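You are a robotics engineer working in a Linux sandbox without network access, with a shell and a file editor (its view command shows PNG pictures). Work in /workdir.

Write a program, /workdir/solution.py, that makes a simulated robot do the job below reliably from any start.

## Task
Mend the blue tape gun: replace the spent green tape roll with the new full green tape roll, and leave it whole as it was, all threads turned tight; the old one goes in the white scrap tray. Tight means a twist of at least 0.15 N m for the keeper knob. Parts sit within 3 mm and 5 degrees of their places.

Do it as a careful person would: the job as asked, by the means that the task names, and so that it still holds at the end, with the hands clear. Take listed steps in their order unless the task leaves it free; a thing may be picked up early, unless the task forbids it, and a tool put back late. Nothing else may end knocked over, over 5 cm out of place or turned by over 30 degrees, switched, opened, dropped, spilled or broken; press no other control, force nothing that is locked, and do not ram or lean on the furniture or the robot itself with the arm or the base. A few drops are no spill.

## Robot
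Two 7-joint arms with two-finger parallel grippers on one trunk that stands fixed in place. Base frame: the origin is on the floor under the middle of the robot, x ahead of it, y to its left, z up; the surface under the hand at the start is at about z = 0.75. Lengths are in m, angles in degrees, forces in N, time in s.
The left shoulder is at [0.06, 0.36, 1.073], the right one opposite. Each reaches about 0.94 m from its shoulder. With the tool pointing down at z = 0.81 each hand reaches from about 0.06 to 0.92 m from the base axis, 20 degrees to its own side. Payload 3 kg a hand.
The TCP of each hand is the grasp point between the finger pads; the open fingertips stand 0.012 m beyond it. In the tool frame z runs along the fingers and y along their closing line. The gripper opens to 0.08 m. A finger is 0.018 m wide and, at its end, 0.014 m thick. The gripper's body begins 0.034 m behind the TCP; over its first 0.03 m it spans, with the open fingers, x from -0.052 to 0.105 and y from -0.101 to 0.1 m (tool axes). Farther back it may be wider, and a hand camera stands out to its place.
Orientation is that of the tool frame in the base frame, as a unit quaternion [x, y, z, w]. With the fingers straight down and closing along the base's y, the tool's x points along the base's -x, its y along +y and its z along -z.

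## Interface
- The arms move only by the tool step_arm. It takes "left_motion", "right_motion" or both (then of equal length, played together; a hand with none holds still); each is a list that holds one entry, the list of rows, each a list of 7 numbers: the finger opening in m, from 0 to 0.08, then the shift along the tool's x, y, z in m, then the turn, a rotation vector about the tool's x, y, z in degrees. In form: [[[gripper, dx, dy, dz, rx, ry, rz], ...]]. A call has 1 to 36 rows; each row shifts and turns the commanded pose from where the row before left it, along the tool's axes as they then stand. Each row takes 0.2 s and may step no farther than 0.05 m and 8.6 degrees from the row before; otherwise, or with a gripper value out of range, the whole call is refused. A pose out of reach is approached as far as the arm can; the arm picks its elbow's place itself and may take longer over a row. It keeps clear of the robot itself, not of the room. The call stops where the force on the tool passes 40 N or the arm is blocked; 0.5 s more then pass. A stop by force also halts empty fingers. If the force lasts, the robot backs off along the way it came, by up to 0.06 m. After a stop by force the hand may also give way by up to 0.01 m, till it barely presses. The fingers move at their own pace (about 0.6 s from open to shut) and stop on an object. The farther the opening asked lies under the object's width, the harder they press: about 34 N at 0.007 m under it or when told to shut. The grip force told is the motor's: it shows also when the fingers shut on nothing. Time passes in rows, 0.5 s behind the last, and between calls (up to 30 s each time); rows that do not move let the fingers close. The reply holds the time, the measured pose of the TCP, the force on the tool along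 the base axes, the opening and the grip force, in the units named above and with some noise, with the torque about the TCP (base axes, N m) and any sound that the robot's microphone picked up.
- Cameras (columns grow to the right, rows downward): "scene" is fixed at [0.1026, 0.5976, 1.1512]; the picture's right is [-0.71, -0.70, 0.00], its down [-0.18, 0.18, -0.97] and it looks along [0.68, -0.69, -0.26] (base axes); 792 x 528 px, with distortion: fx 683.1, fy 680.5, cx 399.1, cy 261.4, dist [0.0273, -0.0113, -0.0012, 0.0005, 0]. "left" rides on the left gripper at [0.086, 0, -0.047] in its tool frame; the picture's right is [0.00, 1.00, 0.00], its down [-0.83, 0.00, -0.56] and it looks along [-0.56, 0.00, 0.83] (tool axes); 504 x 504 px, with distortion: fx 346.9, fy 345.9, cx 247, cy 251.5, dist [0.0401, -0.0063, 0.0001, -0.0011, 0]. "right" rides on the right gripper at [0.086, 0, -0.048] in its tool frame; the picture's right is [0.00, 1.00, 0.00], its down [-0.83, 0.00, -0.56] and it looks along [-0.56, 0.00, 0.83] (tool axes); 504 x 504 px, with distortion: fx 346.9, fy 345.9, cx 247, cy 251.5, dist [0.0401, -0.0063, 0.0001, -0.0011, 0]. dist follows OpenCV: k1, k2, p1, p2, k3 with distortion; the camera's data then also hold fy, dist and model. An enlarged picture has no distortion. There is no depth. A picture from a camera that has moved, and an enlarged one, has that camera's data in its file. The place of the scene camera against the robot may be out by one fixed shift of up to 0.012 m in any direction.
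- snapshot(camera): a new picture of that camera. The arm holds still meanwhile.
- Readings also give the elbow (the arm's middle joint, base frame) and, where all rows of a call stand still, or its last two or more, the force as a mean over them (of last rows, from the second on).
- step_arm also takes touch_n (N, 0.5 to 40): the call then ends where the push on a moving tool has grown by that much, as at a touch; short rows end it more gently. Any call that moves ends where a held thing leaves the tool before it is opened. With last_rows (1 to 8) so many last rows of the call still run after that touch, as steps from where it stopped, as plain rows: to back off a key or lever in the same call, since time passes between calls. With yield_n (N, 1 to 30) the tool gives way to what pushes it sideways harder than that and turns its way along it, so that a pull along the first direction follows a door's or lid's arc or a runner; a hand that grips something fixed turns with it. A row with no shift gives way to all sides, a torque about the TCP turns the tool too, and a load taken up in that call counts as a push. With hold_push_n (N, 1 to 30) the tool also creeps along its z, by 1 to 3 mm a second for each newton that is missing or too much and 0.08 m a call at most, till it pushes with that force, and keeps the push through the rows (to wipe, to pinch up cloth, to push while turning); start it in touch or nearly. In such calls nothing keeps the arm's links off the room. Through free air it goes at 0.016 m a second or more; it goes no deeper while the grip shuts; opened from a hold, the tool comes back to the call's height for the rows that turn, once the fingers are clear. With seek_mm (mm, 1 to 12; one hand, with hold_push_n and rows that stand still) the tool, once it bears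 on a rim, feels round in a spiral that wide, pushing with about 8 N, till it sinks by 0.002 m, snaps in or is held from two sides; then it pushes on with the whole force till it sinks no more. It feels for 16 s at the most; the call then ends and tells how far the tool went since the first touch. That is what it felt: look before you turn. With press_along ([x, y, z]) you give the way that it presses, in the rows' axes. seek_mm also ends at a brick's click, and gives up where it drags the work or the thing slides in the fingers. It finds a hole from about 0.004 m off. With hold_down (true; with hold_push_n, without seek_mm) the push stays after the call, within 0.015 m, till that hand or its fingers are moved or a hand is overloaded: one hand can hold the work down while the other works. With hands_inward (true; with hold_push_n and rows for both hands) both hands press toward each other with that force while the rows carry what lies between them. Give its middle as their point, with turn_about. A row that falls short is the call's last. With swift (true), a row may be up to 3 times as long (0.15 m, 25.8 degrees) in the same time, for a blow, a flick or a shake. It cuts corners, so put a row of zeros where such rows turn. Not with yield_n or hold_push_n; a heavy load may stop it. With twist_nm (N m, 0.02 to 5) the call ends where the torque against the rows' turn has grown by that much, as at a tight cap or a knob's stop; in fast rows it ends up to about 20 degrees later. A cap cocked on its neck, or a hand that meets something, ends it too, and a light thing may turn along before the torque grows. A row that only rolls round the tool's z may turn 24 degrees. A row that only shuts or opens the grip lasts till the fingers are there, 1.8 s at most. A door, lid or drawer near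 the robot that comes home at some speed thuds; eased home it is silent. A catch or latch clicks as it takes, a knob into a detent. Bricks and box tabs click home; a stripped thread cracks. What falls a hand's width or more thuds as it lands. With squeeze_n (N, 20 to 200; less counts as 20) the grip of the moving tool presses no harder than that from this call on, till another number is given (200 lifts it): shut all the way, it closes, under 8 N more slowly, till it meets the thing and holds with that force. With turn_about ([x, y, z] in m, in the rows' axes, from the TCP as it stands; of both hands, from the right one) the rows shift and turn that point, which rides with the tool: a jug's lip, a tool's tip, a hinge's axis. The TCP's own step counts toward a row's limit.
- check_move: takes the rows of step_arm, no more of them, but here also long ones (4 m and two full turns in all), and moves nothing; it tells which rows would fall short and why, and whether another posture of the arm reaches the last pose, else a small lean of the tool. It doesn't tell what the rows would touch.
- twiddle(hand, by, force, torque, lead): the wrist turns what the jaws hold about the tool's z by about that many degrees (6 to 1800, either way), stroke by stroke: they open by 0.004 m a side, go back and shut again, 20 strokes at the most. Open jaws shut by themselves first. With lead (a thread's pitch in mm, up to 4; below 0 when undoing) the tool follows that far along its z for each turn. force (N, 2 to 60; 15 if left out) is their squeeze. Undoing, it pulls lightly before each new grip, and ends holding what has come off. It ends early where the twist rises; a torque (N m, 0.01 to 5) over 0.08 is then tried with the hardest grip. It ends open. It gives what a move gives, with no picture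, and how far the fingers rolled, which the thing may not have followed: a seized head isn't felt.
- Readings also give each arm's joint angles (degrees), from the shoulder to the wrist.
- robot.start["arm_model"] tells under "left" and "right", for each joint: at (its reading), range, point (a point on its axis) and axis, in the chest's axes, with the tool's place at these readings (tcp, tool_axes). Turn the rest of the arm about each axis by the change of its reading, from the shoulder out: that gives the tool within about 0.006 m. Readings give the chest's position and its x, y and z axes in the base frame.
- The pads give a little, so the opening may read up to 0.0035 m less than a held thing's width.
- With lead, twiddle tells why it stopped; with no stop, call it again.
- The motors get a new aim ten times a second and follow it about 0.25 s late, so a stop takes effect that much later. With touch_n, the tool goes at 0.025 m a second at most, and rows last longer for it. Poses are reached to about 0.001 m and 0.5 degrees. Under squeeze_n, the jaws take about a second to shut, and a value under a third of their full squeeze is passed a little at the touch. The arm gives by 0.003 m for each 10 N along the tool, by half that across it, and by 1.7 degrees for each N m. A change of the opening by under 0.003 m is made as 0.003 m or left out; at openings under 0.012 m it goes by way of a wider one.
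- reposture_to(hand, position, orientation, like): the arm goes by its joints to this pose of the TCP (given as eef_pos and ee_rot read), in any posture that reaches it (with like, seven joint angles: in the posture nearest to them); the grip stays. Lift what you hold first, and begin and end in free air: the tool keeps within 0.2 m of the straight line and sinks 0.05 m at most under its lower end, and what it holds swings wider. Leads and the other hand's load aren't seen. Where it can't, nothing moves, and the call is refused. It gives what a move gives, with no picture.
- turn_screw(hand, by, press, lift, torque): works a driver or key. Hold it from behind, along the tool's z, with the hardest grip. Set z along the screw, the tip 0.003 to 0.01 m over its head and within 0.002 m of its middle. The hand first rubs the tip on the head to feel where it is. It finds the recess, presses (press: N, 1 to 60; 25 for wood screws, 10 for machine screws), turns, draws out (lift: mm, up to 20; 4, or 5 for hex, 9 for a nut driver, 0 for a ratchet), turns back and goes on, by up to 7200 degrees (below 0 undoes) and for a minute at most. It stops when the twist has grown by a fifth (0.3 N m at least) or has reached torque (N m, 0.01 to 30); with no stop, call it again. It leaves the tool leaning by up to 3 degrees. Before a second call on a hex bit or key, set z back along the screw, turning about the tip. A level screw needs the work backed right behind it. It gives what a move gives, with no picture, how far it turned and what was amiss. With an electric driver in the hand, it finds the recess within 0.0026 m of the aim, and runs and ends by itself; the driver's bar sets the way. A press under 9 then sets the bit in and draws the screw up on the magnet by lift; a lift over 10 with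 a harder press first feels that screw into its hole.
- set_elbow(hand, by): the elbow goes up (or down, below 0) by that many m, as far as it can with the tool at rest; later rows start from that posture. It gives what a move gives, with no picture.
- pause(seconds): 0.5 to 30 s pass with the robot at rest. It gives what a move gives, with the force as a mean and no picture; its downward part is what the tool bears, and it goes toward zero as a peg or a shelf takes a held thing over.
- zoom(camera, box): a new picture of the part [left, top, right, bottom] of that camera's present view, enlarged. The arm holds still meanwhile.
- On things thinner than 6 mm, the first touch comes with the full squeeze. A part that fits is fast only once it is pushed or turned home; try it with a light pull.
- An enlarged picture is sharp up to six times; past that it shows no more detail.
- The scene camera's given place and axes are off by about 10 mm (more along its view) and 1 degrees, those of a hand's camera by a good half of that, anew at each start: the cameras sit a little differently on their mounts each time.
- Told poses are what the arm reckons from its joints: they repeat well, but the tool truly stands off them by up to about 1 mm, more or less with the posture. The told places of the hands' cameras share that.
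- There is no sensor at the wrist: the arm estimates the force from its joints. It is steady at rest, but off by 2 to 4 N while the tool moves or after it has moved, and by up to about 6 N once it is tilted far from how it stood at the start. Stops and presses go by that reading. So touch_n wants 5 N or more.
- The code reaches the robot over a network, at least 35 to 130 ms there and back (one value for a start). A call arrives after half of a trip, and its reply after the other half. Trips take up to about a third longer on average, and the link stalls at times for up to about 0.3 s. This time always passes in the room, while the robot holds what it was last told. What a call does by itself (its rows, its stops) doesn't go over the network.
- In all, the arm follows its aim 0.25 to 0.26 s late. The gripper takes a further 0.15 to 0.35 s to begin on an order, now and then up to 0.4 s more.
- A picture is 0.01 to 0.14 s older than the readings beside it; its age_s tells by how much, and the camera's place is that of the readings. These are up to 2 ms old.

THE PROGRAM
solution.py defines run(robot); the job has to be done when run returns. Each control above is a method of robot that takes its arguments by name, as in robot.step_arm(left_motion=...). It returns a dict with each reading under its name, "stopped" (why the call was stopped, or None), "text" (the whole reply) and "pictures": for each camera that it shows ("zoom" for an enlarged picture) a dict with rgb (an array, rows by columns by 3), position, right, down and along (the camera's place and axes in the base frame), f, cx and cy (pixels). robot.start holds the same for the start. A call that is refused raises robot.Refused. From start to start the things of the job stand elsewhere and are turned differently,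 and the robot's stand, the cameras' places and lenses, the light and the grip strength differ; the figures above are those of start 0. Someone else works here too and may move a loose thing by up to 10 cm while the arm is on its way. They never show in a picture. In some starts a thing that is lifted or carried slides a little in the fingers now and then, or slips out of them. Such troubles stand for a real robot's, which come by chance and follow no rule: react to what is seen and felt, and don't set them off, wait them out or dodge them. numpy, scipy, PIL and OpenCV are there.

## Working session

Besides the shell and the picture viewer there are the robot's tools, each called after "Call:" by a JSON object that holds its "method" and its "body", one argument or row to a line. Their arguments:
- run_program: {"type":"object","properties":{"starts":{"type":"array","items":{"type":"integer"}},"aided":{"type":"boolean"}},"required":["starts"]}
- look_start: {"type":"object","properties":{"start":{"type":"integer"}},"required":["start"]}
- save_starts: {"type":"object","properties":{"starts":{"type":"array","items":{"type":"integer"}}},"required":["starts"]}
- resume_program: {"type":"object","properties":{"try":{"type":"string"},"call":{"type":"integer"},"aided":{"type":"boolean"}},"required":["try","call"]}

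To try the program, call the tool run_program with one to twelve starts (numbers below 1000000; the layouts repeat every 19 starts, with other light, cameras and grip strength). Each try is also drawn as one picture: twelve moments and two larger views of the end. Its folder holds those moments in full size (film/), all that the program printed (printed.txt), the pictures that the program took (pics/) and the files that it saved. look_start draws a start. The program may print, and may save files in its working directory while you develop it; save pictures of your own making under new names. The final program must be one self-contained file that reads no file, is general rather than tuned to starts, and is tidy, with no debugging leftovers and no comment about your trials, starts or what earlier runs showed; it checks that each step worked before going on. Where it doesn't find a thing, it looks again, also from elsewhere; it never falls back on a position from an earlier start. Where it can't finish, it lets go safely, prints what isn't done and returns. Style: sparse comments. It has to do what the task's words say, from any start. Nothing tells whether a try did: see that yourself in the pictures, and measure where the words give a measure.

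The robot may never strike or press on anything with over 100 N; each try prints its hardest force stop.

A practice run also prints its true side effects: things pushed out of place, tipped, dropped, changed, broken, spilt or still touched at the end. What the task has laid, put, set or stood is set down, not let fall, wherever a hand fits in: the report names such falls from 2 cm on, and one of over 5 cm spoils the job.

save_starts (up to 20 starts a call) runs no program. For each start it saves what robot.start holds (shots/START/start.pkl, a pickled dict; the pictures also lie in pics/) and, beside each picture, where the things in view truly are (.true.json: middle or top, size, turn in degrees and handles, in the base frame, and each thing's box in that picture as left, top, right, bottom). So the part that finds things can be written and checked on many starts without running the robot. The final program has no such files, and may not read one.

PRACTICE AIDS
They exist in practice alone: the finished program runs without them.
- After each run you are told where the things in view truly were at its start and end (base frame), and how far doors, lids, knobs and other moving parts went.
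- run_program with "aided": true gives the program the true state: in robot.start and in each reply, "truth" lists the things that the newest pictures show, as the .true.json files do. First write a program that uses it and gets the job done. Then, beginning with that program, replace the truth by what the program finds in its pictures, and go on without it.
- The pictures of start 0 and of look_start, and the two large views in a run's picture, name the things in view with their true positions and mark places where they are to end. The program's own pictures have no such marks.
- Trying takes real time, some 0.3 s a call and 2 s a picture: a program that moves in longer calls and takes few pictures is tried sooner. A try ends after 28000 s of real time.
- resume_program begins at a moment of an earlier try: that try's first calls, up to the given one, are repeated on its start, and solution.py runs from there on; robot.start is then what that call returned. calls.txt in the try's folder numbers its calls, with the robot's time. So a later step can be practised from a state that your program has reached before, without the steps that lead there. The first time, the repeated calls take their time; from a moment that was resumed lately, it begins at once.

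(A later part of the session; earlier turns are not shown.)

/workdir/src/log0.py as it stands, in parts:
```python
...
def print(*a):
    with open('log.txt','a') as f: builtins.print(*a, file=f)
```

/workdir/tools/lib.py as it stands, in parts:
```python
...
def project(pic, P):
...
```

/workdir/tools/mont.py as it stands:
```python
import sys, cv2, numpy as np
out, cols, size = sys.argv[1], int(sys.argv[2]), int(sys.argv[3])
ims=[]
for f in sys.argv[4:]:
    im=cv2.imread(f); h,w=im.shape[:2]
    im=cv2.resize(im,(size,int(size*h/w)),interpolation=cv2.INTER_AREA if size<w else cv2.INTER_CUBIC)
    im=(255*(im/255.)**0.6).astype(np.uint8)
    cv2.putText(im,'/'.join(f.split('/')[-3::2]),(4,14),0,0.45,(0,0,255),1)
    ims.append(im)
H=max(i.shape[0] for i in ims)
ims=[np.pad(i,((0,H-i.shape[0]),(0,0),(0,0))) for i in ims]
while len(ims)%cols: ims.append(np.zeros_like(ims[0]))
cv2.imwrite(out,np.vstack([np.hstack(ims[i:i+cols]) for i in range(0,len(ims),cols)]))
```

View /workdir/view/a.png

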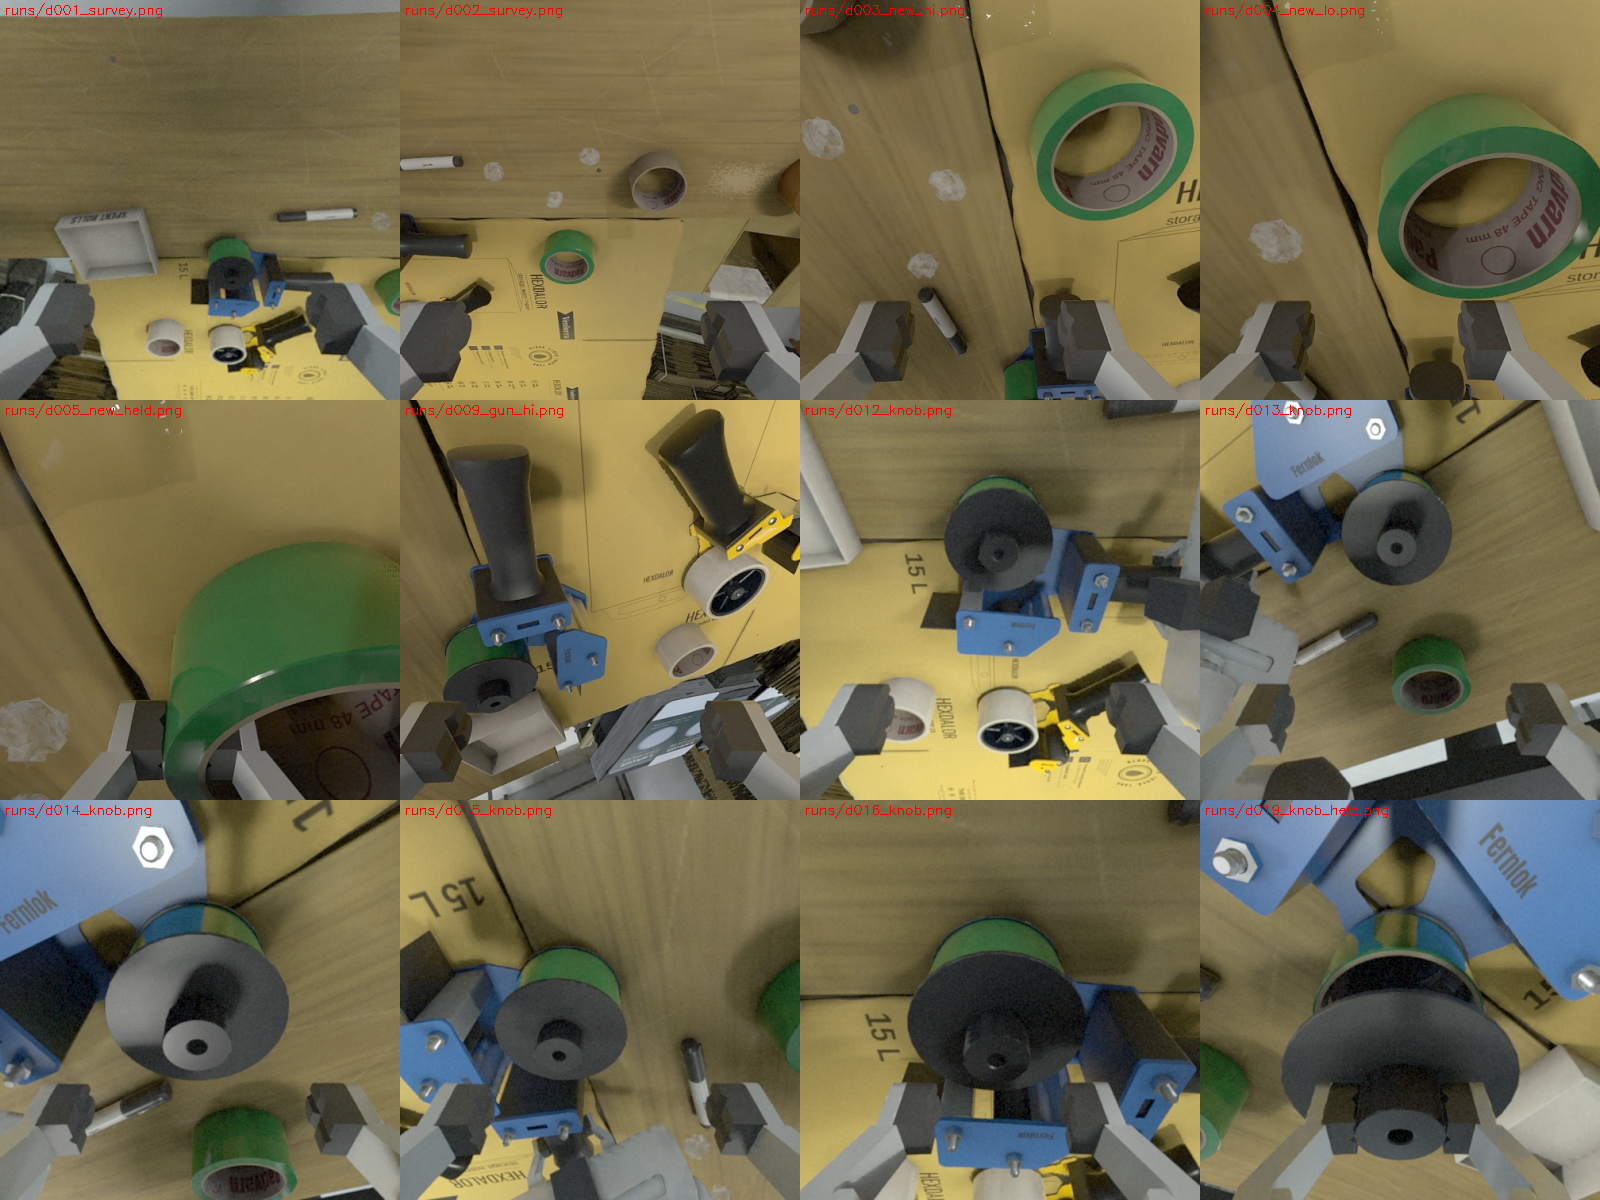

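View /workdir/view/b.png

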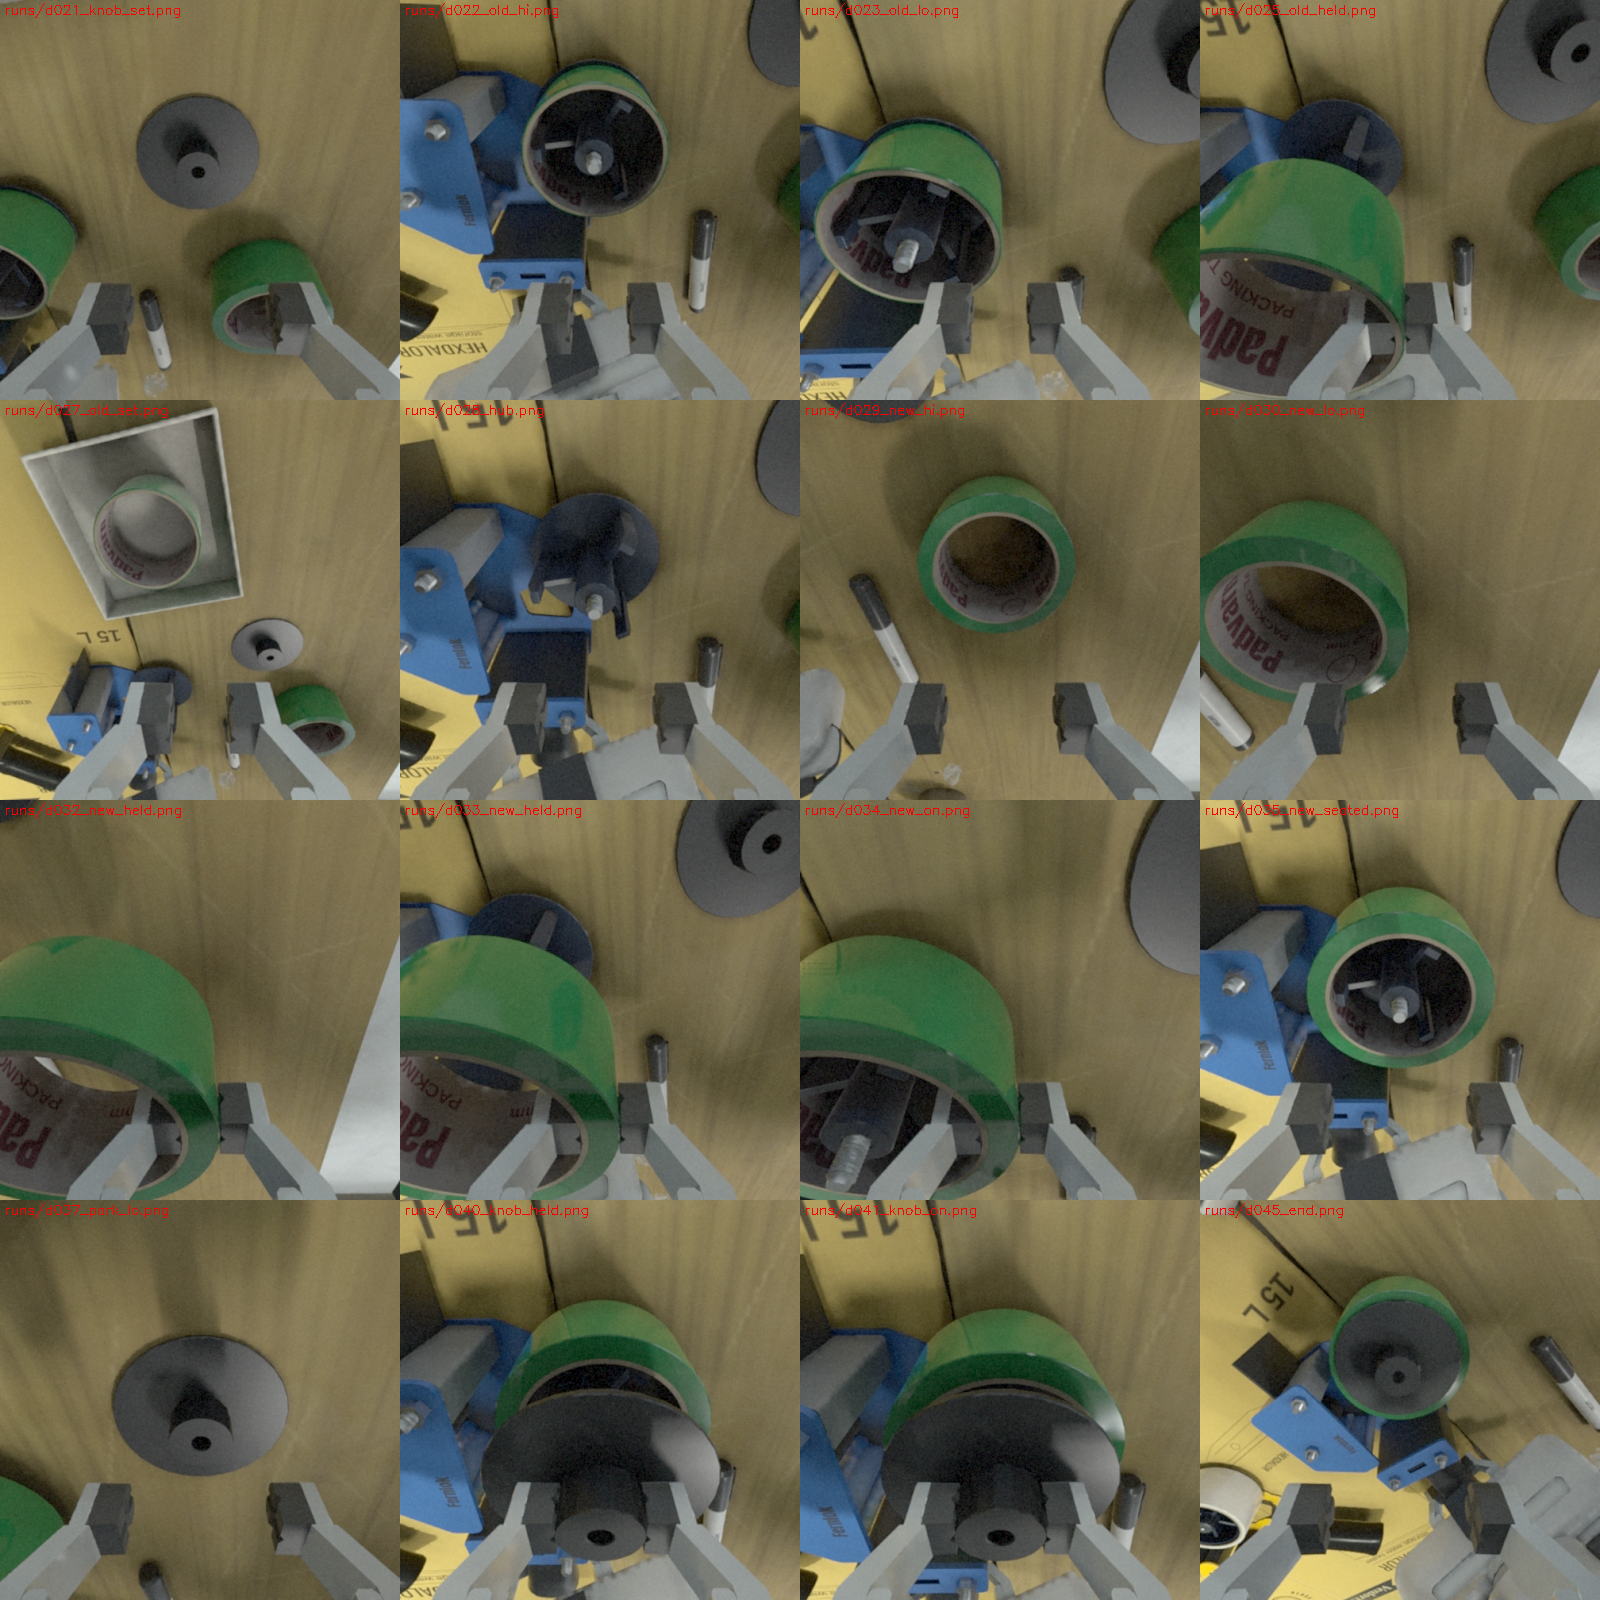

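```bash
cd /workdir && cat > src/head.py <<'EOF'
import cv2
import numpy as np
from scipy.optimize import least_squares
from scipy.spatial.transform import Rotation as Rot

TABLE = 0.75
UP = np.array([0.0, 0.0, 1.0])


def at(xy, z):
    return np.array([xy[0], xy[1], z], float)


def heading(deg):
    return np.array([np.cos(np.radians(deg)), np.sin(np.radians(deg))])


def bearing(v):
    return np.degrees(np.arctan2(v[1], v[0]))


def wrap(deg, about=0.0, period=360.0):
    return (deg - about + period / 2) % period - period / 2 + about


def apart(a, b):
    return float(np.hypot(a[0] - b[0], a[1] - b[1]))


def ramp(x, low, high):
    return np.clip((x - low) / (high - low), 0, 1)

EOF
cat > tools/data.py <<'EOF'
import glob, json, cv2, numpy as np, pickle
from scipy.spatial.transform import Rotation as Rot
KNOB, GUN, OLD, NEW, TRAY = 'keeper knob','blue tape gun','spent green tape roll','full green tape roll','white scrap tray'
def load(f):
    j=json.load(open(f[:-4]+'.json'))
    pic={k:(np.array(v) if isinstance(v,list) else v) for k,v in j['cam'].items()}
    pic['rgb']=cv2.imread(f)[...,::-1].copy()
    return dict(pic=pic,pos=np.array(j['pos']),rot=Rot.from_quat(j['rot']),gap=j['gap'],truth=j.get('truth',{}),side=j['side'],name=f,extra=j.get('extra'))
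def files(pat): return sorted(glob.glob('/workdir/runs/'+pat+'.png'))
EOF
python - <<'EOF'
import sys; sys.path.insert(0,'tools')
from data import *
d=load(files('008_start19/d005*')[0]); print({k:v for k,v in d['pic'].items() if k!='rgb'}); print(d['truth'])
rows=[]
for f in files('008*/d005*')[:12]:
    d=load(f); im=d['pic']['rgb'].astype(np.float32)
    im=cv2.GaussianBlur(im,(0,0),1.0)
    R,G,B=im.transpose(2,0,1); mx=im.max(2); mn=im.min(2)
    sat=(mx-mn)/(mx+25)
    t=[(255*(im/255)**0.6).astype(np.uint8)[...,::-1], cv2.applyColorMap(np.clip(sat*400,0,255).astype(np.uint8),cv2.COLORMAP_JET)]
    rows.append(cv2.resize(np.hstack(t),None,fx=0.53,fy=0.53,interpolation=cv2.INTER_AREA))
while len(rows)%3: rows.append(rows[0]*0)
cv2.imwrite('view/a.png',np.vstack([np.hstack(rows[i:i+3]) for i in range(0,len(rows),3)]))
EOF
```

```text
{'position': array([ 0.6165, -0.0783,  0.913 ]), 'right': array([1.e-03, 1.e+00, 8.e-04]), 'down': array([ 0.8264, -0.0013,  0.5631]), 'along': array([ 5.631e-01,  2.000e-04, -8.264e-01]), 'f': 346.9, 'cx': 247.0, 'cy': 251.5, 'fy': 345.9, 'dist': array([ 0.0401, -0.0063,  0.0001, -0.0011,  0.    ]), 'model': 'radial', 'age_s': 0.027}
{'blue tape gun': {'name': 'blue tape gun', 'centre': [0.741, -0.01, 0.792], 'size': [0.275, 0.162, 0.084], 'yaw': -91.0, 'tilt': 0, 'foot_top_z': [0.75, 0.834]}, 'full green tape roll': {'name': 'full green tape roll', 'centre': [0.863, 0.312, 0.774], 'size': [0.101, 0.101, 0.048], 'yaw': 111.0, 'tilt': 0, 'foot_top_z': [0.75, 0.798]}, 'keeper knob': {'name': 'keeper knob', 'centre': [0.702, -0.077, 0.822], 'size': [0.088, 0.088, 0.021], 'yaw': -91.0, 'tilt': 0, 'foot_top_z': [0.812, 0.833]}, 'spent green tape roll': {'name': 'spent green tape roll', 'centre': [0.702, -0.077, 0.787], 'size': [0.083, 0.083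, 0.048], 'yaw': -91.0, 'tilt': 0, 'foot_top_z': [0.763, 0.811]}, 'white scrap tray': {'name': 'white scrap tray', 'centre': [0.659, -0.278, 0.767], 'size': [0.15, 0.14, 0.035], 'yaw': -101.0, 'tilt': 0, 'foot_top_z': [0.75, 0.785]}}
```

View /workdir/view/a.png

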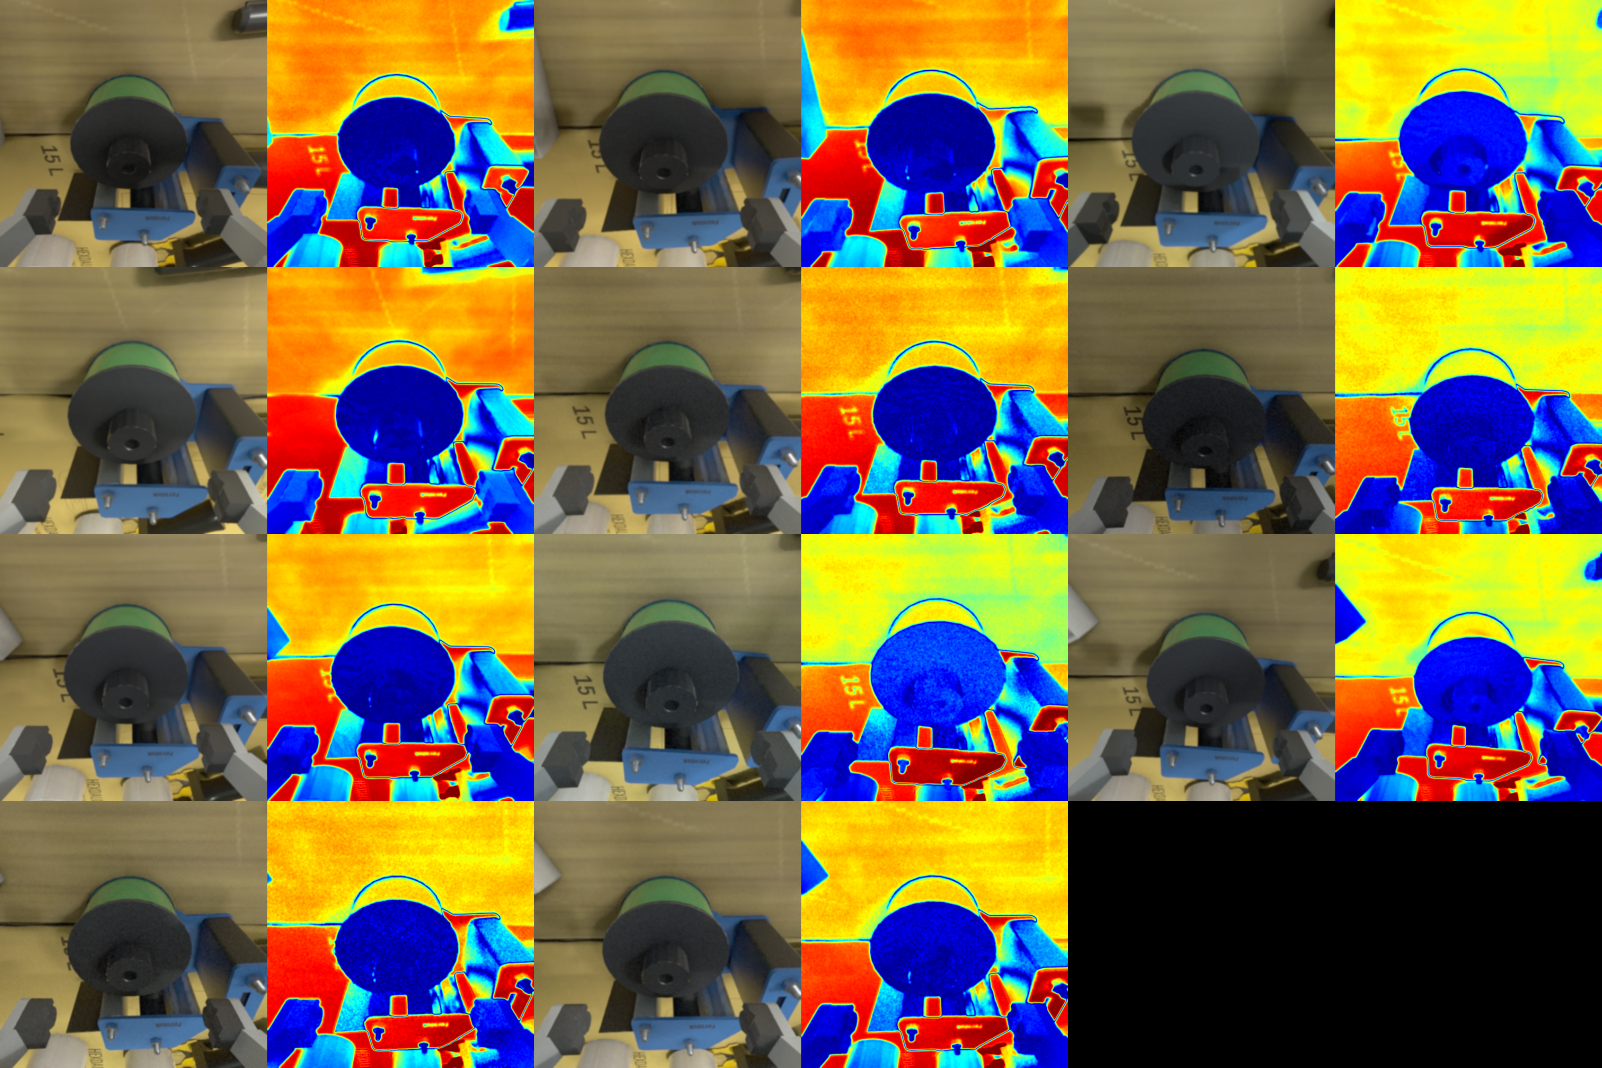

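```bash
cd /workdir && python - <<'EOF'
import sys; sys.path.insert(0,'tools')
from data import *; from lib import project
def col(pic,P):
    m=project(pic,np.array(P)).round().astype(int); ok=(m>=0).all(1)&(m<504).all(1); m=m[ok]
    im=cv2.GaussianBlur(pic['rgb'],(0,0),1.5)
    return np.median(im[m[:,1],m[:,0]],0) if len(m) else np.zeros(3)
def f(c): return '%3d %4.2f %4.2f'%(c[1],c[0]/max(c[1],1),c[2]/max(c[1],1))
ring=lambda c,r,z:[[c[0]+r*np.cos(a),c[1]+r*np.sin(a),z] for a in np.arange(0,6.28,0.2)]
print('cols: G R/G B/G of  finger | wood | knob | blue | tray || finger | wood | green')
for run in sorted(glob.glob('runs/008*')):
    fs=sorted(glob.glob(run+'/d0*.png'))
    if len(fs)<12: continue
    d=load(fs[3]); k=d['truth'][KNOB]['centre']; p=d['pic']
    fin=lambda d:np.median(np.vstack([d['pic']['rgb'][470:500,5:25].reshape(-1,3),d['pic']['rgb'][470:500,475:495].reshape(-1,3)]),0)
    t=load(fs[2])
    n=load(fs[9]); c=n['truth'][NEW]['centre']; s=load(fs[0])
    print(run[-2:],f(fin(d)),'|',f(col(p,ring([k[0]-0.15,k[1]],0.03,0.75))),'|',f(col(p,ring(k,0.03,0.815))),'|',f(col(p,ring([k[0]+0.085,k[1]+0.01],0.012,0.82))),'|',f(col(t['pic'],ring(t['truth'][TRAY]['centre'],0.05,0.76))),'||',f(fin(s)),'|',f(col(s['pic'],ring([0.5,0.25],0.03,0.75))),'|',f(col(n['pic'],ring(c,0.046,0.798))))
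EOF
python tools/mont.py view/a.png 4 400 runs/008*/d002*.png
```

```text
cols: G R/G B/G of  finger | wood | knob | blue | tray || finger | wood | green
19  55 1.05 0.82 |   0 0.00 0.00 |  14 1.04 1.00 |  51 0.53 1.69 |  83 1.07 0.87 ||  48 0.98 0.94 |  75 1.24 0.53 |  50 0.39 0.47
20  53 1.00 0.89 |   0 0.00 0.00 |  10 0.95 0.95 |  53 0.49 1.68 |  86 1.06 0.86 ||  45 0.96 0.89 |  84 1.20 0.52 |  58 1.06 0.44
22  56 0.93 0.93 |   0 0.00 0.00 |  19 0.84 1.05 |  56 0.52 1.72 | 100 0.97 0.90 ||  49 0.93 0.94 |  91 1.15 0.58 |  57 0.97 0.46
23  55 0.98 0.91 |   0 0.00 0.00 |  17 0.94 0.94 |  53 0.53 1.65 |  97 1.03 0.85 ||  38 1.00 0.89 |  63 1.23 0.48 |  47 0.95 0.42
24  62 1.00 0.90 |   0 0.00 0.00 |  13 1.00 1.00 |  57 0.49 1.67 |  79 1.03 0.88 || 102 0.97 0.95 |  80 1.19 0.52 |  64 0.93 0.48
25  79 0.99 0.95 |   0 0.00 0.00 |   9 0.89 1.11 |  47 0.45 1.83 |  78 1.04 0.90 ||  63 1.02 0.94 |  69 1.25 0.52 |  53 0.58 0.46
26  58 1.01 0.89 |   0 0.00 0.00 |  16 0.88 1.00 |  58 0.50 1.74 |  98 1.04 0.89 ||  67 1.01 0.93 |  85 1.25 0.51 |  60 0.68 0.45
28  60 0.90 0.93 |   0 0.00 0.00 |  15 0.80 1.13 |  57 0.46 1.80 | 118 0.96 0.93 ||  11 1.00 0.82 |  59 1.25 0.47 |  38 0.80 0.42
32  53 0.98 0.91 |   0 0.00 0.00 |  14 0.89 1.11 |  52 0.47 1.82 |  84 0.98 0.93 ||  91 1.12 0.55 |  76 1.14 0.58 |  52 0.90 0.47
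35  50 1.02 0.88 |   0 0.00 0.00 |  12 0.92 1.00 |  60 0.48 1.73 | 100 1.03 0.89 ||  51 0.96 0.94 |  69 1.17 0.54 |  66 0.62 0.45
37  54 0.96 0.96 |   0 0.00 0.00 |  13 0.88 1.00 |  55 0.47 1.78 |  98 1.02 0.90 ||  56 0.97 0.96 |  69 1.21 0.53 |  50 0.33 0.45
```

View /workdir/view/a.png

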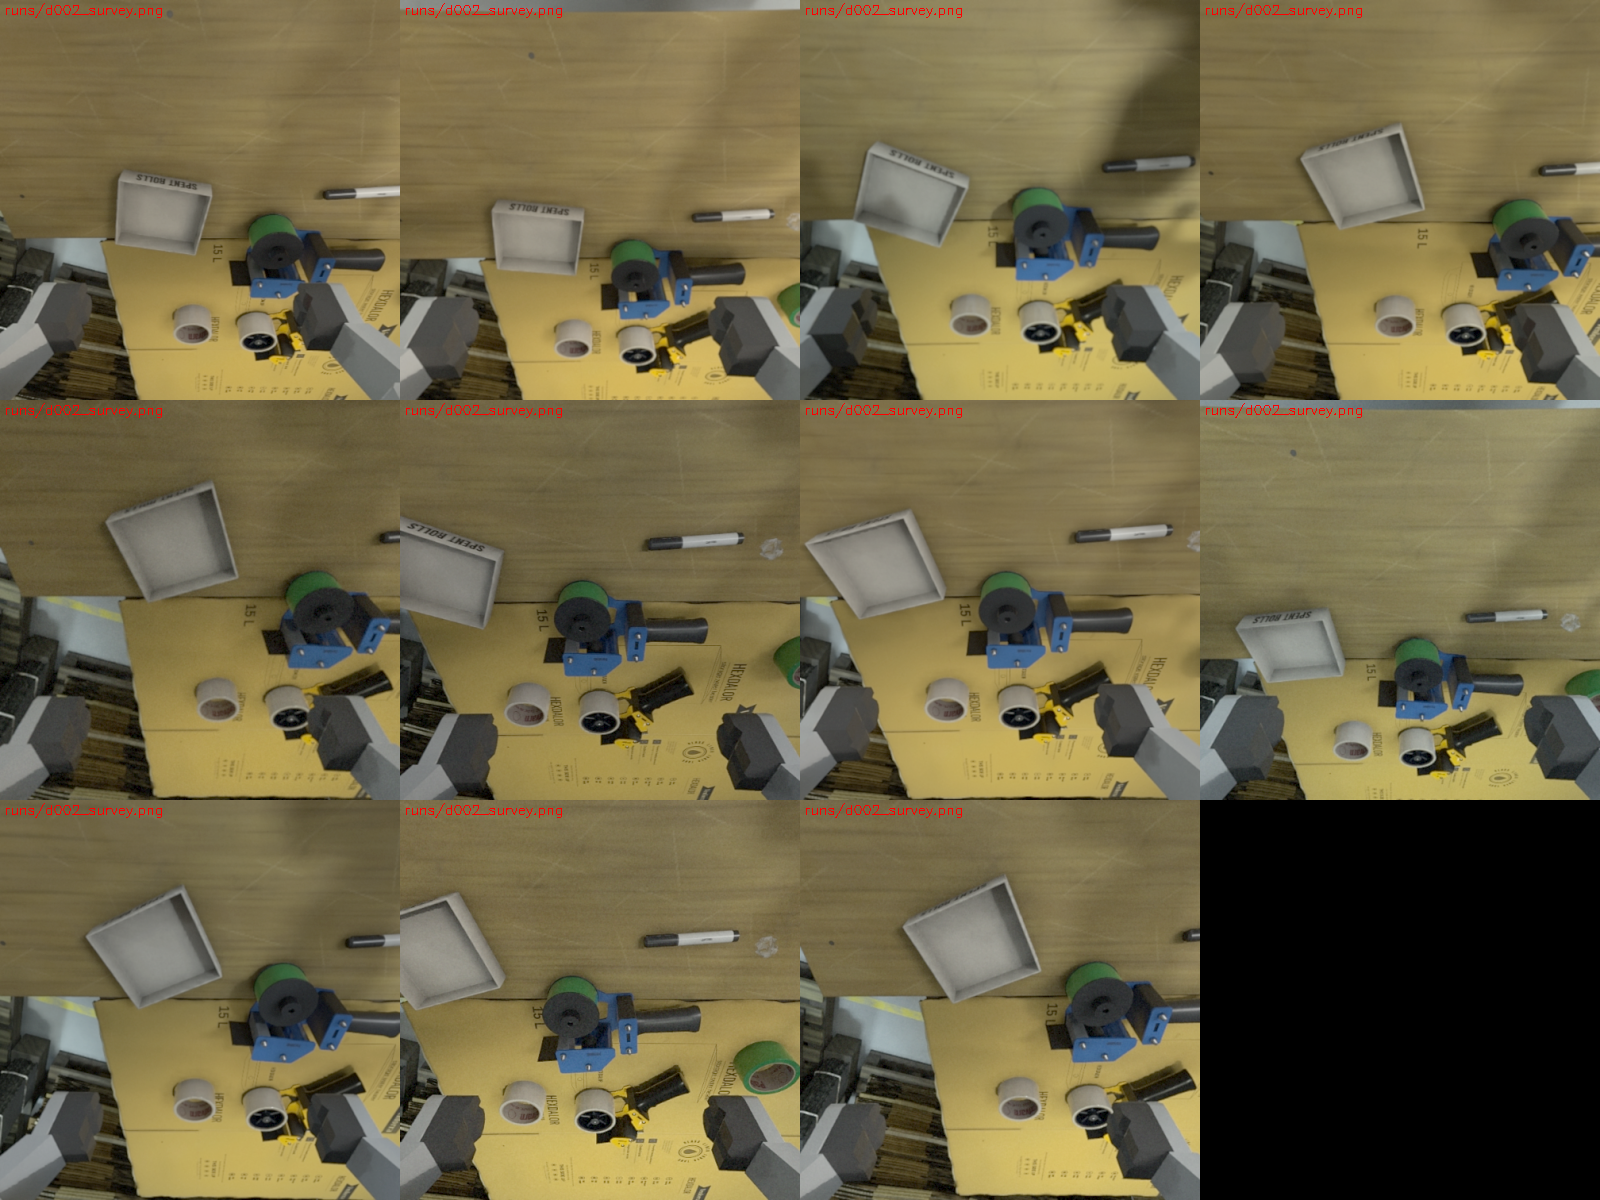

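```bash
cd /workdir && cat > src/vision.py <<'EOF'

# ---------------------------------------------------------------- pictures

FEATURES = {
    "chroma": lambda r, g, b: np.maximum(np.maximum(r, g), b) - np.minimum(np.minimum(r, g), b),
    "greener": lambda r, g, b: g - r,
    "redder": lambda r, g, b: r - g,
    "warmer": lambda r, g, b: r - b,
    "bluer": lambda r, g, b: b - r,
    "red": lambda r, g, b: r,
    "green": lambda r, g, b: ramp((g - np.maximum(r, b)) / (g + 10), 0.05, 0.2),
    "blue": lambda r, g, b: ramp((b - np.maximum(r, g)) / (b + 10), 0.08, 0.25),
    "grey": lambda r, g, b: ramp(FEATURES["chroma"](r, g, b) / (np.maximum(np.maximum(r, g), b) + 25), 0.27, 0.15),
    "pale": lambda r, g, b: FEATURES["grey"](r, g, b) * ramp(g / np.median(g), 0.25, 0.5),
}


class View:
    """One picture of a hand camera, with the fingers masked out."""

    def __init__(self, picture, tcp, rot, gap, mount):
        self.channels = cv2.split(cv2.GaussianBlur(picture["rgb"].astype(np.float32), (0, 0), 0.9))
        self.told = np.array(picture["position"], float), np.array([picture[k] for k in ("right", "down", "along")]).T
        self.lens = np.array([[picture["f"], 0, picture["cx"]], [0, picture.get("fy", picture["f"]), picture["cy"]], [0, 0, 1]])
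        self.dist = np.array(picture.get("dist", np.zeros(5)), float)
        self.origin, self.axes = self.pose(mount)
        self.maps = {}
        self.hidden = np.zeros(self.channels[0].shape, np.uint8)
        for side in (-1, 1):
            corners = [(x, side * (gap / 2 + y), z) for x in (-0.014, 0.014)
                       for y, z in ((-0.002, 0.015), (0.017, 0.015), (-0.002, -0.036), (0.035, -0.036))]
            outline = self.project(tcp + rot.apply(corners)).astype(np.int32)
            cv2.fillConvexPoly(self.hidden, cv2.convexHull(outline), 1)
        margin = 9 if mount.any() else 41
        self.hidden = cv2.dilate(self.hidden, np.ones((margin, margin), np.uint8)) > 0

    def pose(self, mount):
        origin, axes = self.told
        return origin + axes @ mount[:3], axes @ Rot.from_rotvec(mount[3:]).as_matrix()

    def project(self, points):
        d = (points - self.origin) @ self.axes
        depth = np.maximum(d[..., 2], 1e-3)
        x, y = np.clip(d[..., 0] / depth, -1.5, 1.5), np.clip(d[..., 1] / depth, -1.5, 1.5)
        k1, k2, p1, p2, k3 = self.dist
        rr = x * x + y * y
        gain = 1 + rr * (k1 + rr * (k2 + rr * k3))
        u = x * gain + 2 * p1 * x * y + p2 * (rr + 2 * x * x)
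        v = y * gain + 2 * p2 * x * y + p1 * (rr + 2 * y * y)
        return np.stack([u, v], -1) * self.lens.diagonal()[:2] + self.lens[:2, 2]

    def sample(self, feature, points):
        """The feature at these points of the room, NaN where they are out of sight."""
        if feature not in self.maps:
            self.maps[feature] = np.where(self.hidden, np.nan, FEATURES[feature](*self.channels)).astype(np.float32)
        where = self.project(points).astype(np.float32)
        return cv2.remap(self.maps[feature], where, None, cv2.INTER_LINEAR, borderValue=np.nan)


# ---------------------------------------------------------------- shapes seen from above

CELL = 0.002


def grid(centre, half):
    n = int(half / CELL)
    steps = np.arange(-n, n + 1) * CELL
    return np.meshgrid(centre[0] + steps, centre[1] + steps, indexing="ij")


def band(inner, outer):
    return lambda a, s: (np.hypot(a, s) >= inner) & (np.hypot(a, s) <= outer)


def box(a0, a1, s0, s1):
    return lambda a, s: (a >= a0) & (a <= a1) & (s >= s0) & (s <= s1)


def frame(inner, outer):
    return lambda a, s: (np.maximum(abs(a), abs(s)) >= inner) & (np.maximum(abs(a), abs(s)) <= outer)


def match(view, patches, near, half, yaws=(0.0,), size=0.07):
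    """Best (score, xy, yaw) for patches of (feature, height, outline, weight) laid over the picture."""
    x, y = grid(near, half + size)
    layers = {}
    for feature, z, _, _ in patches:
        if (feature, z) not in layers:
            value = view.sample(feature, np.dstack([x, y, np.full_like(x, z)]))
            layers[feature, z] = np.nan_to_num(value, nan=0.3)
    u, v = grid((0, 0), size)
    far = np.hypot(x - near[0], y - near[1]) > half
    best = (-np.inf, None, None)
    for yaw in yaws:
        cos, sin = heading(yaw)
        kernels = dict.fromkeys(layers, 0)
        for feature, z, outline, weight in patches:
            inside = outline(u * cos + v * sin, v * cos - u * sin)
            kernels[feature, z] = kernels[feature, z] + inside * np.float32(weight / inside.sum())
        score = sum(cv2.filter2D(layers[key], -1, kernels[key]) for key in layers)
        score[far] = -np.inf
        peak = np.unravel_index(score.argmax(), score.shape)
        if score[peak] > best[0]:
            best = (float(score[peak]), np.array([x[peak], y[peak]]), float(yaw))
    return best


# ---------------------------------------------------------------- round edges

SPOKES = np.array([at(heading(a), 0) for a in range(0, 360, 2)])
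STEP = 0.00025


class Rim:
    """Outline of an upright cylinder, where the feature rises outward; it reaches drop below its top."""

    def __init__(self, feature, radius, drop=0.0):
        self.feature, self.radius, self.drop = feature, radius, drop

    def slopes(self, view, centre, tilt, reach):
        out, axis = tilt.apply(SPOKES), tilt.apply(UP)
        facing = np.sum((view.origin - centre) * out, 1) > self.radius
        lift = -self.drop * facing
        offsets = np.arange(-round(reach / STEP), round(reach / STEP) + 1) * STEP
        points = centre + lift[:, None, None] * axis + (self.radius + offsets)[None, :, None] * out[:, None]
        value = cv2.GaussianBlur(view.sample(self.feature, points), (7, 3), 1.5, sigmaY=0.8)
        slope = np.nan_to_num(np.gradient(value, axis=1)).clip(0)
        return slope / max(np.percentile(slope.max(1), 80), 0.8), points, lift


class Sighting:
    """Edge points of coaxial rims in one view, as rays in the camera's axes."""

    def __init__(self, view, rims, centre, tilt, reach, swell):
        self.view = view
        traces = [rim.slopes(view, centre, tilt, 1.5 * reach + swell + 0.003) for rim in rims]
        slope, points, lift = (np.concatenate(part) for part in zip(*traces))
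        spokes = np.tile(SPOKES[:, :2], (len(rims), 1))
        middle, rows = slope.shape[1] // 2, np.arange(len(slope))
        shifts, swells = (np.arange(-round(v / 0.0005), round(v / 0.0005) + 1) * 0.0005 for v in (reach, swell))
        trials = np.stack(np.meshgrid(shifts, shifts, swells), -1).reshape(-1, 3)
        columns = middle + np.round((trials[:, :2] @ spokes.T + trials[:, 2:]) / STEP).astype(np.int16)
        column = columns[np.minimum(slope, 0.6)[rows, columns].sum(1).argmax()]
        window = column[:, None] + np.arange(-5, 6)
        best = slope[rows[:, None], window].argmax(1)
        peak = window[rows, best]
        before, top, after = (slope[rows, peak + k] for k in (-1, 0, 1))
        keep = (top > 0.25) & (best > 0) & (best < 10)
        nudge = 0.5 * (after - before) / np.maximum(2 * top - before - after, 1e-6)
        edge = points[rows, peak] + nudge[:, None] * (points[:, 1] - points[:, 0])
        self.rays = ((edge - view.origin) @ view.axes)[keep]
        self.lift, self.radius = lift[keep], np.repeat([rim.radius for rim in rims], len(SPOKES))[keep]
        self.spokes = len(slope)

    def errors(self, centre, tilt, mount=None):
        origin, axes = (self.view.origin, self.view.axes) if mount is None else self.view.pose(mount)
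        eye, rays = tilt.inv().apply(origin - centre), tilt.inv().apply(self.rays @ axes.T)
        hits = eye[:2] + rays[:, :2] * ((self.lift - eye[2]) / rays[:, 2])[:, None]
        return np.hypot(*hits.T) - self.radius


def solve(residuals, start):
    return least_squares(lambda p: residuals(p) * 1e3, start, x_scale=0.001, loss="soft_l1", f_scale=0.25).x


class Circle:
    """Rims fitted in one view. With loose, their height is fitted too; with tilting, also their slant."""

    def __init__(self, view, rims, centre, reach=0.005, loose=False, tilting=False):
        self.centre, self.tilt, self.share = np.array(centre, float), Rot.identity(), 0.0
        free = np.array([True, True, loose, tilting, tilting])
        state = np.r_[self.centre, 0.0, 0.0]

        def unpack(values):
            full = state.copy()
            full[free] = values
            return full[:3], Rot.from_rotvec(at(full[3:], 0) / 0.045)

        for span in (reach, 0.0015, 0.001):
            self.sighting = Sighting(view, rims, self.centre, self.tilt, span, min(span, 0.003) if loose else 0.0)
            if len(self.sighting.rays) < 25:
                self.share = 0.0
                return
            state[free] = solve(lambda p: self.sighting.errors(*unpack(p)), state[free])
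            self.centre, self.tilt = unpack(state[free])
        self.share = np.sum(abs(self.sighting.errors(self.centre, self.tilt)) < 0.0006) / self.sighting.spokes
        self.xy, self.z = self.centre[:2], self.centre[2]
        self.slant = np.degrees(self.tilt.magnitude())


def calibrate(sightings, centre):
    """The camera's true seat on the hand, from views of one level circle of known height."""
    def misfit(p):
        return np.concatenate([s.errors(at(p[6:], centre[2]), Rot.identity(), p[:6]) for s in sightings])

    p = solve(lambda p: np.r_[misfit(p), p[:3] * 0.05, p[3:6] * 0.03], np.r_[np.zeros(6), centre[:2]])
    return p[:6], p[6:], float(np.median(abs(misfit(p))))
EOF
cat > tools/v.py <<'EOF'
import sys; sys.path.insert(0,'/workdir/tools')
from data import *
for _f in ('head','vision','things'):
    try: exec(open(f'/workdir/src/{_f}.py').read())
    except FileNotFoundError: pass
Z=np.zeros(6)
def mk(d,mount=Z): return View(d['pic'],d['pos'],d['rot'],d['gap'],mount)
def base(d): 
    im=(255*(d['pic']['rgb'][...,::-1]/255.)**0.6).astype(np.uint8).copy()
    cv2.putText(im,d['name'].split('/runs/')[-1][:-4],(4,14),0,0.45,(0,0,255),1); return im
def draw(im,view,c):
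    s=c.sighting
    if len(s.rays):
        e=abs(s.errors(c.centre,c.tilt))
        for p,k in zip(view.project(view.origin+s.rays@view.axes.T),e): cv2.circle(im,(int(p[0]*8),int(p[1]*8)),8,(0,255,255) if k<0.0006 else (0,0,255),-1,16,3)
    im[view.hidden]=(im[view.hidden]*0.7+[0,0,50]).astype(np.uint8)
    return im
def sheet(ims,cols,size=400,out='/workdir/view/a.png'):
    ims=[cv2.resize(i,(size,int(size*i.shape[0]/i.shape[1])),interpolation=cv2.INTER_AREA) for i in ims]
    while len(ims)%cols: ims.append(ims[0]*0)
    cv2.imwrite(out,np.vstack([np.hstack(ims[i:i+cols]) for i in range(0,len(ims),cols)]))
np.set_printoptions(precision=2,suppress=True,linewidth=170)
EOF
cat > tools/t1.py <<'EOF'
from v import *
import time
ims=[]; mounts={}
for drop,rad in ((0.003,0.044),(0.002,0.044),(0.0015,0.044),(0.002,0.0438)):
  print(drop,rad)
  for run in sorted(glob.glob('/workdir/runs/008*')):
    fs=sorted(glob.glob(run+'/d00[5678]_knob.png'))
    if len(fs)<4: continue
    t0=time.time(); cs=[]
    for f in fs:
        d=load(f); v=mk(d); k=np.array(d['truth'][KNOB]['centre'])
        sc,xy,_=match(v,[('grey',0.815,band(0,0.042),1),('grey',0.815,band(0.046,0.056),-1)],k,0.03)
        c=Circle(v,[Rim('chroma',rad,drop)],at(xy,0.815),0.005,loose=True); cs.append(c)
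        if drop==0.003 and len(ims)<16: ims.append(draw(base(d),v,c))
    m,xy,res=calibrate([c.sighting for c in cs],at(cs[0].centre,0.815))
    print(run[-2:],np.array([c.share for c in cs]),'mount',m[:3]*1e3,np.degrees(m[3:]),'err',(xy-k[:2])*1e3,'res %.3f'%(res*1e3),'%.1fs'%(time.time()-t0))
sheet(ims,4)
EOF
cd tools && python t1.py
```

```text
0.003 0.044
19 [0.77 0.85 0.92 0.96] mount [  0.98  -0.01 -11.61] [-0.68  0.27  0.04] err [-0.1  -1.11] res 0.149 0.2s
20 [0.79 0.83 0.95 0.91] mount [0.77 0.26 2.22] [-0.44  0.12  0.2 ] err [-0.21 -0.38] res 0.133 0.2s
22 [0.72 0.84 0.96 0.89] mount [ 2.51  3.22 -0.25] [-0.17  0.13  0.73] err [-0.9   0.57] res 0.151 0.2s
23 [0.75 0.84 0.86 0.95] mount [-0.3  -3.09  0.08] [-0.54 -0.24 -0.06] err [0.55 0.49] res 0.195 0.2s
24 [0.7  0.86 0.95 0.94] mount [-0.36 -2.17 -3.51] [-0.69 -0.17  0.4 ] err [-0.99 -0.09] res 0.139 0.2s
25 [0.62 0.84 0.9  0.96] mount [-3.82 -7.27 -3.51] [-0.42 -0.01  0.11] err [ 1.21 -0.4 ] res 0.159 0.1s
26 [0.8  0.85 0.94 0.96] mount [ 4.23  1.64 -4.95] [-0.54 -0.01  0.58] err [-0.23  1.33] res 0.114 0.2s
28 [0.68 0.84 0.98 0.9 ] mount [-3.87  2.22  6.28] [-0.19  0.59 -0.19] err [-0.43  0.26] res 0.110 0.2s
32 [0.62 0.86 0.95 0.92] mount [ -4.12  -3.17 -10.35] [-0.59  0.26 -0.65] err [1.06 0.91] res 0.143 0.2s
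35 [0.77 0.84 0.97 0.95] mount [-0.1  -1.32 -3.46] [-0.23  0.43  0.14] err [-0.89 -0.19] res 0.137 0.2s
37 [0.66 0.82 0.92 0.96] mount [ 1.26 -4.58 -1.22] [-1.25 -0.36  0.53] err [0.83 0.62] res 0.156 0.2s
0.002 0.044
19 [0.77 0.86 0.95 0.96] mount [  0.84   0.52 -11.38] [-0.55  0.32 -0.05] err [-0.08 -1.11] res 0.119 0.1s
20 [0.79 0.84 0.95 0.91] mount [0.64 0.72 2.4 ] [-0.31  0.17  0.11] err [-0.18 -0.37] res 0.118 0.1s
22 [0.71 0.84 0.98 0.78] mount [ 2.38  3.65 -0.05] [-0.05  0.17  0.66] err [-0.84  0.58] res 0.130 0.1s
23 [0.76 0.84 0.91 0.95] mount [-0.46 -2.6   0.27] [-0.41 -0.18 -0.18] err [0.58 0.5 ] res 0.156 0.1s
24 [0.76 0.86 0.98 0.94] mount [-0.44 -1.64 -3.3 ] [-0.55 -0.14  0.33] err [-0.94 -0.08] res 0.113 0.1s
25 [0.64 0.84 0.92 0.97] mount [-3.89 -6.69 -3.3 ] [-0.27  0.02  0.04] err [ 1.21 -0.38] res 0.113 0.1s
26 [0.8  0.85 0.98 0.96] mount [ 4.05  2.11 -4.75] [-0.41  0.06  0.48] err [-0.19  1.32] res 0.091 0.1s
28 [0.67 0.85 0.98 0.91] mount [-4.    2.66  6.46] [-0.07  0.65 -0.28] err [-0.39  0.26] res 0.085 0.1s
32 [0.62 0.85 0.98 0.93] mount [ -4.19  -2.58 -10.1 ] [-0.44  0.29 -0.73] err [1.09 0.93] res 0.113 0.1s
35 [0.76 0.84 0.96 0.96] mount [-0.22 -0.83 -3.24] [-0.1   0.47  0.06] err [-0.86 -0.18] res 0.118 0.1s
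37 [0.7  0.81 0.95 0.97] mount [ 1.14 -4.05 -1.02] [-1.11 -0.32  0.44] err [0.85 0.63] res 0.133 0.1s
0.0015 0.044
19 [0.77 0.86 0.96 0.96] mount [  0.79   0.78 -11.27] [-0.48  0.34 -0.09] err [-0.07 -1.1 ] res 0.114 0.1s
20 [0.79 0.84 0.95 0.92] mount [0.59 0.94 2.5 ] [-0.25  0.19  0.06] err [-0.16 -0.36] res 0.108 0.1s
22 [0.71 0.84 0.98 0.79] mount [2.34 3.85 0.04] [0.   0.19 0.63] err [-0.82  0.59] res 0.122 0.1s
23 [0.75 0.85 0.89 0.95] mount [-0.51 -2.34  0.37] [-0.34 -0.16 -0.22] err [0.59 0.5 ] res 0.134 0.1s
24 [0.76 0.86 0.98 0.94] mount [-0.52 -1.38 -3.2 ] [-0.48 -0.11  0.28] err [-0.92 -0.08] res 0.104 0.1s
25 [0.64 0.84 0.93 0.97] mount [-3.93 -6.39 -3.2 ] [-0.19  0.03 -0.  ] err [ 1.22 -0.37] res 0.107 0.1s
26 [0.8  0.86 0.98 0.95] mount [ 3.95  2.34 -4.65] [-0.35  0.09  0.42] err [-0.17  1.32] res 0.090 0.1s
28 [0.66 0.86 0.98 0.91] mount [-4.05  2.87  6.55] [-0.    0.67 -0.33] err [-0.37  0.26] res 0.078 0.1s
32 [0.63 0.85 0.99 0.94] mount [-4.25 -2.29 -9.98] [-0.37  0.32 -0.78] err [1.1  0.93] res 0.104 0.1s
35 [0.76 0.84 0.96 0.96] mount [-0.28 -0.57 -3.14] [-0.03  0.49  0.02] err [-0.84 -0.18] res 0.109 0.1s
37 [0.72 0.82 0.96 0.97] mount [ 1.08 -3.77 -0.92] [-1.04 -0.3   0.4 ] err [0.87 0.64] res 0.130 0.1s
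0.002 0.0438
19 [0.77 0.86 0.95 0.96] mount [  0.79   0.91 -10.79] [-0.41  0.34 -0.11] err [-0.02 -1.11] res 0.094 0.1s
20 [0.79 0.84 0.95 0.91] mount [0.67 1.08 2.93] [-0.18  0.16  0.07] err [-0.14 -0.36] res 0.096 0.1s
22 [0.71 0.84 0.98 0.91] mount [2.41 3.92 0.49] [0.05 0.16 0.61] err [-0.81  0.58] res 0.137 0.1s
23 [0.75 0.84 0.91 0.95] mount [-0.47 -2.22  0.83] [-0.27 -0.17 -0.21] err [0.65 0.5 ] res 0.128 0.1s
24 [0.76 0.86 0.98 0.94] mount [-0.45 -1.28 -2.76] [-0.42 -0.14  0.28] err [-0.89 -0.07] res 0.088 0.1s
25 [0.63 0.84 0.92 0.97] mount [-3.95 -6.24 -2.76] [-0.12  0.04 -0.05] err [ 1.29 -0.38] res 0.087 0.1s
26 [0.8  0.85 0.98 0.96] mount [ 4.    2.48 -4.18] [-0.28  0.07  0.42] err [-0.14  1.33] res 0.078 0.1s
28 [0.67 0.85 0.98 0.91] mount [-3.98  2.98  6.97] [ 0.06  0.66 -0.34] err [-0.34  0.25] res 0.099 0.1s
32 [0.62 0.85 0.98 0.93] mount [-4.19 -2.16 -9.54] [-0.31  0.3  -0.79] err [1.13 0.93] res 0.086 0.1s
35 [0.76 0.84 0.96 0.96] mount [-0.27 -0.46 -2.7 ] [ 0.03  0.5  -0.  ] err [-0.81 -0.18] res 0.094 0.1s
37 [0.7  0.81 0.95 0.97] mount [ 1.08 -3.67 -0.5 ] [-0.98 -0.29  0.38] err [0.89 0.63] res 0.092 0.1s
```

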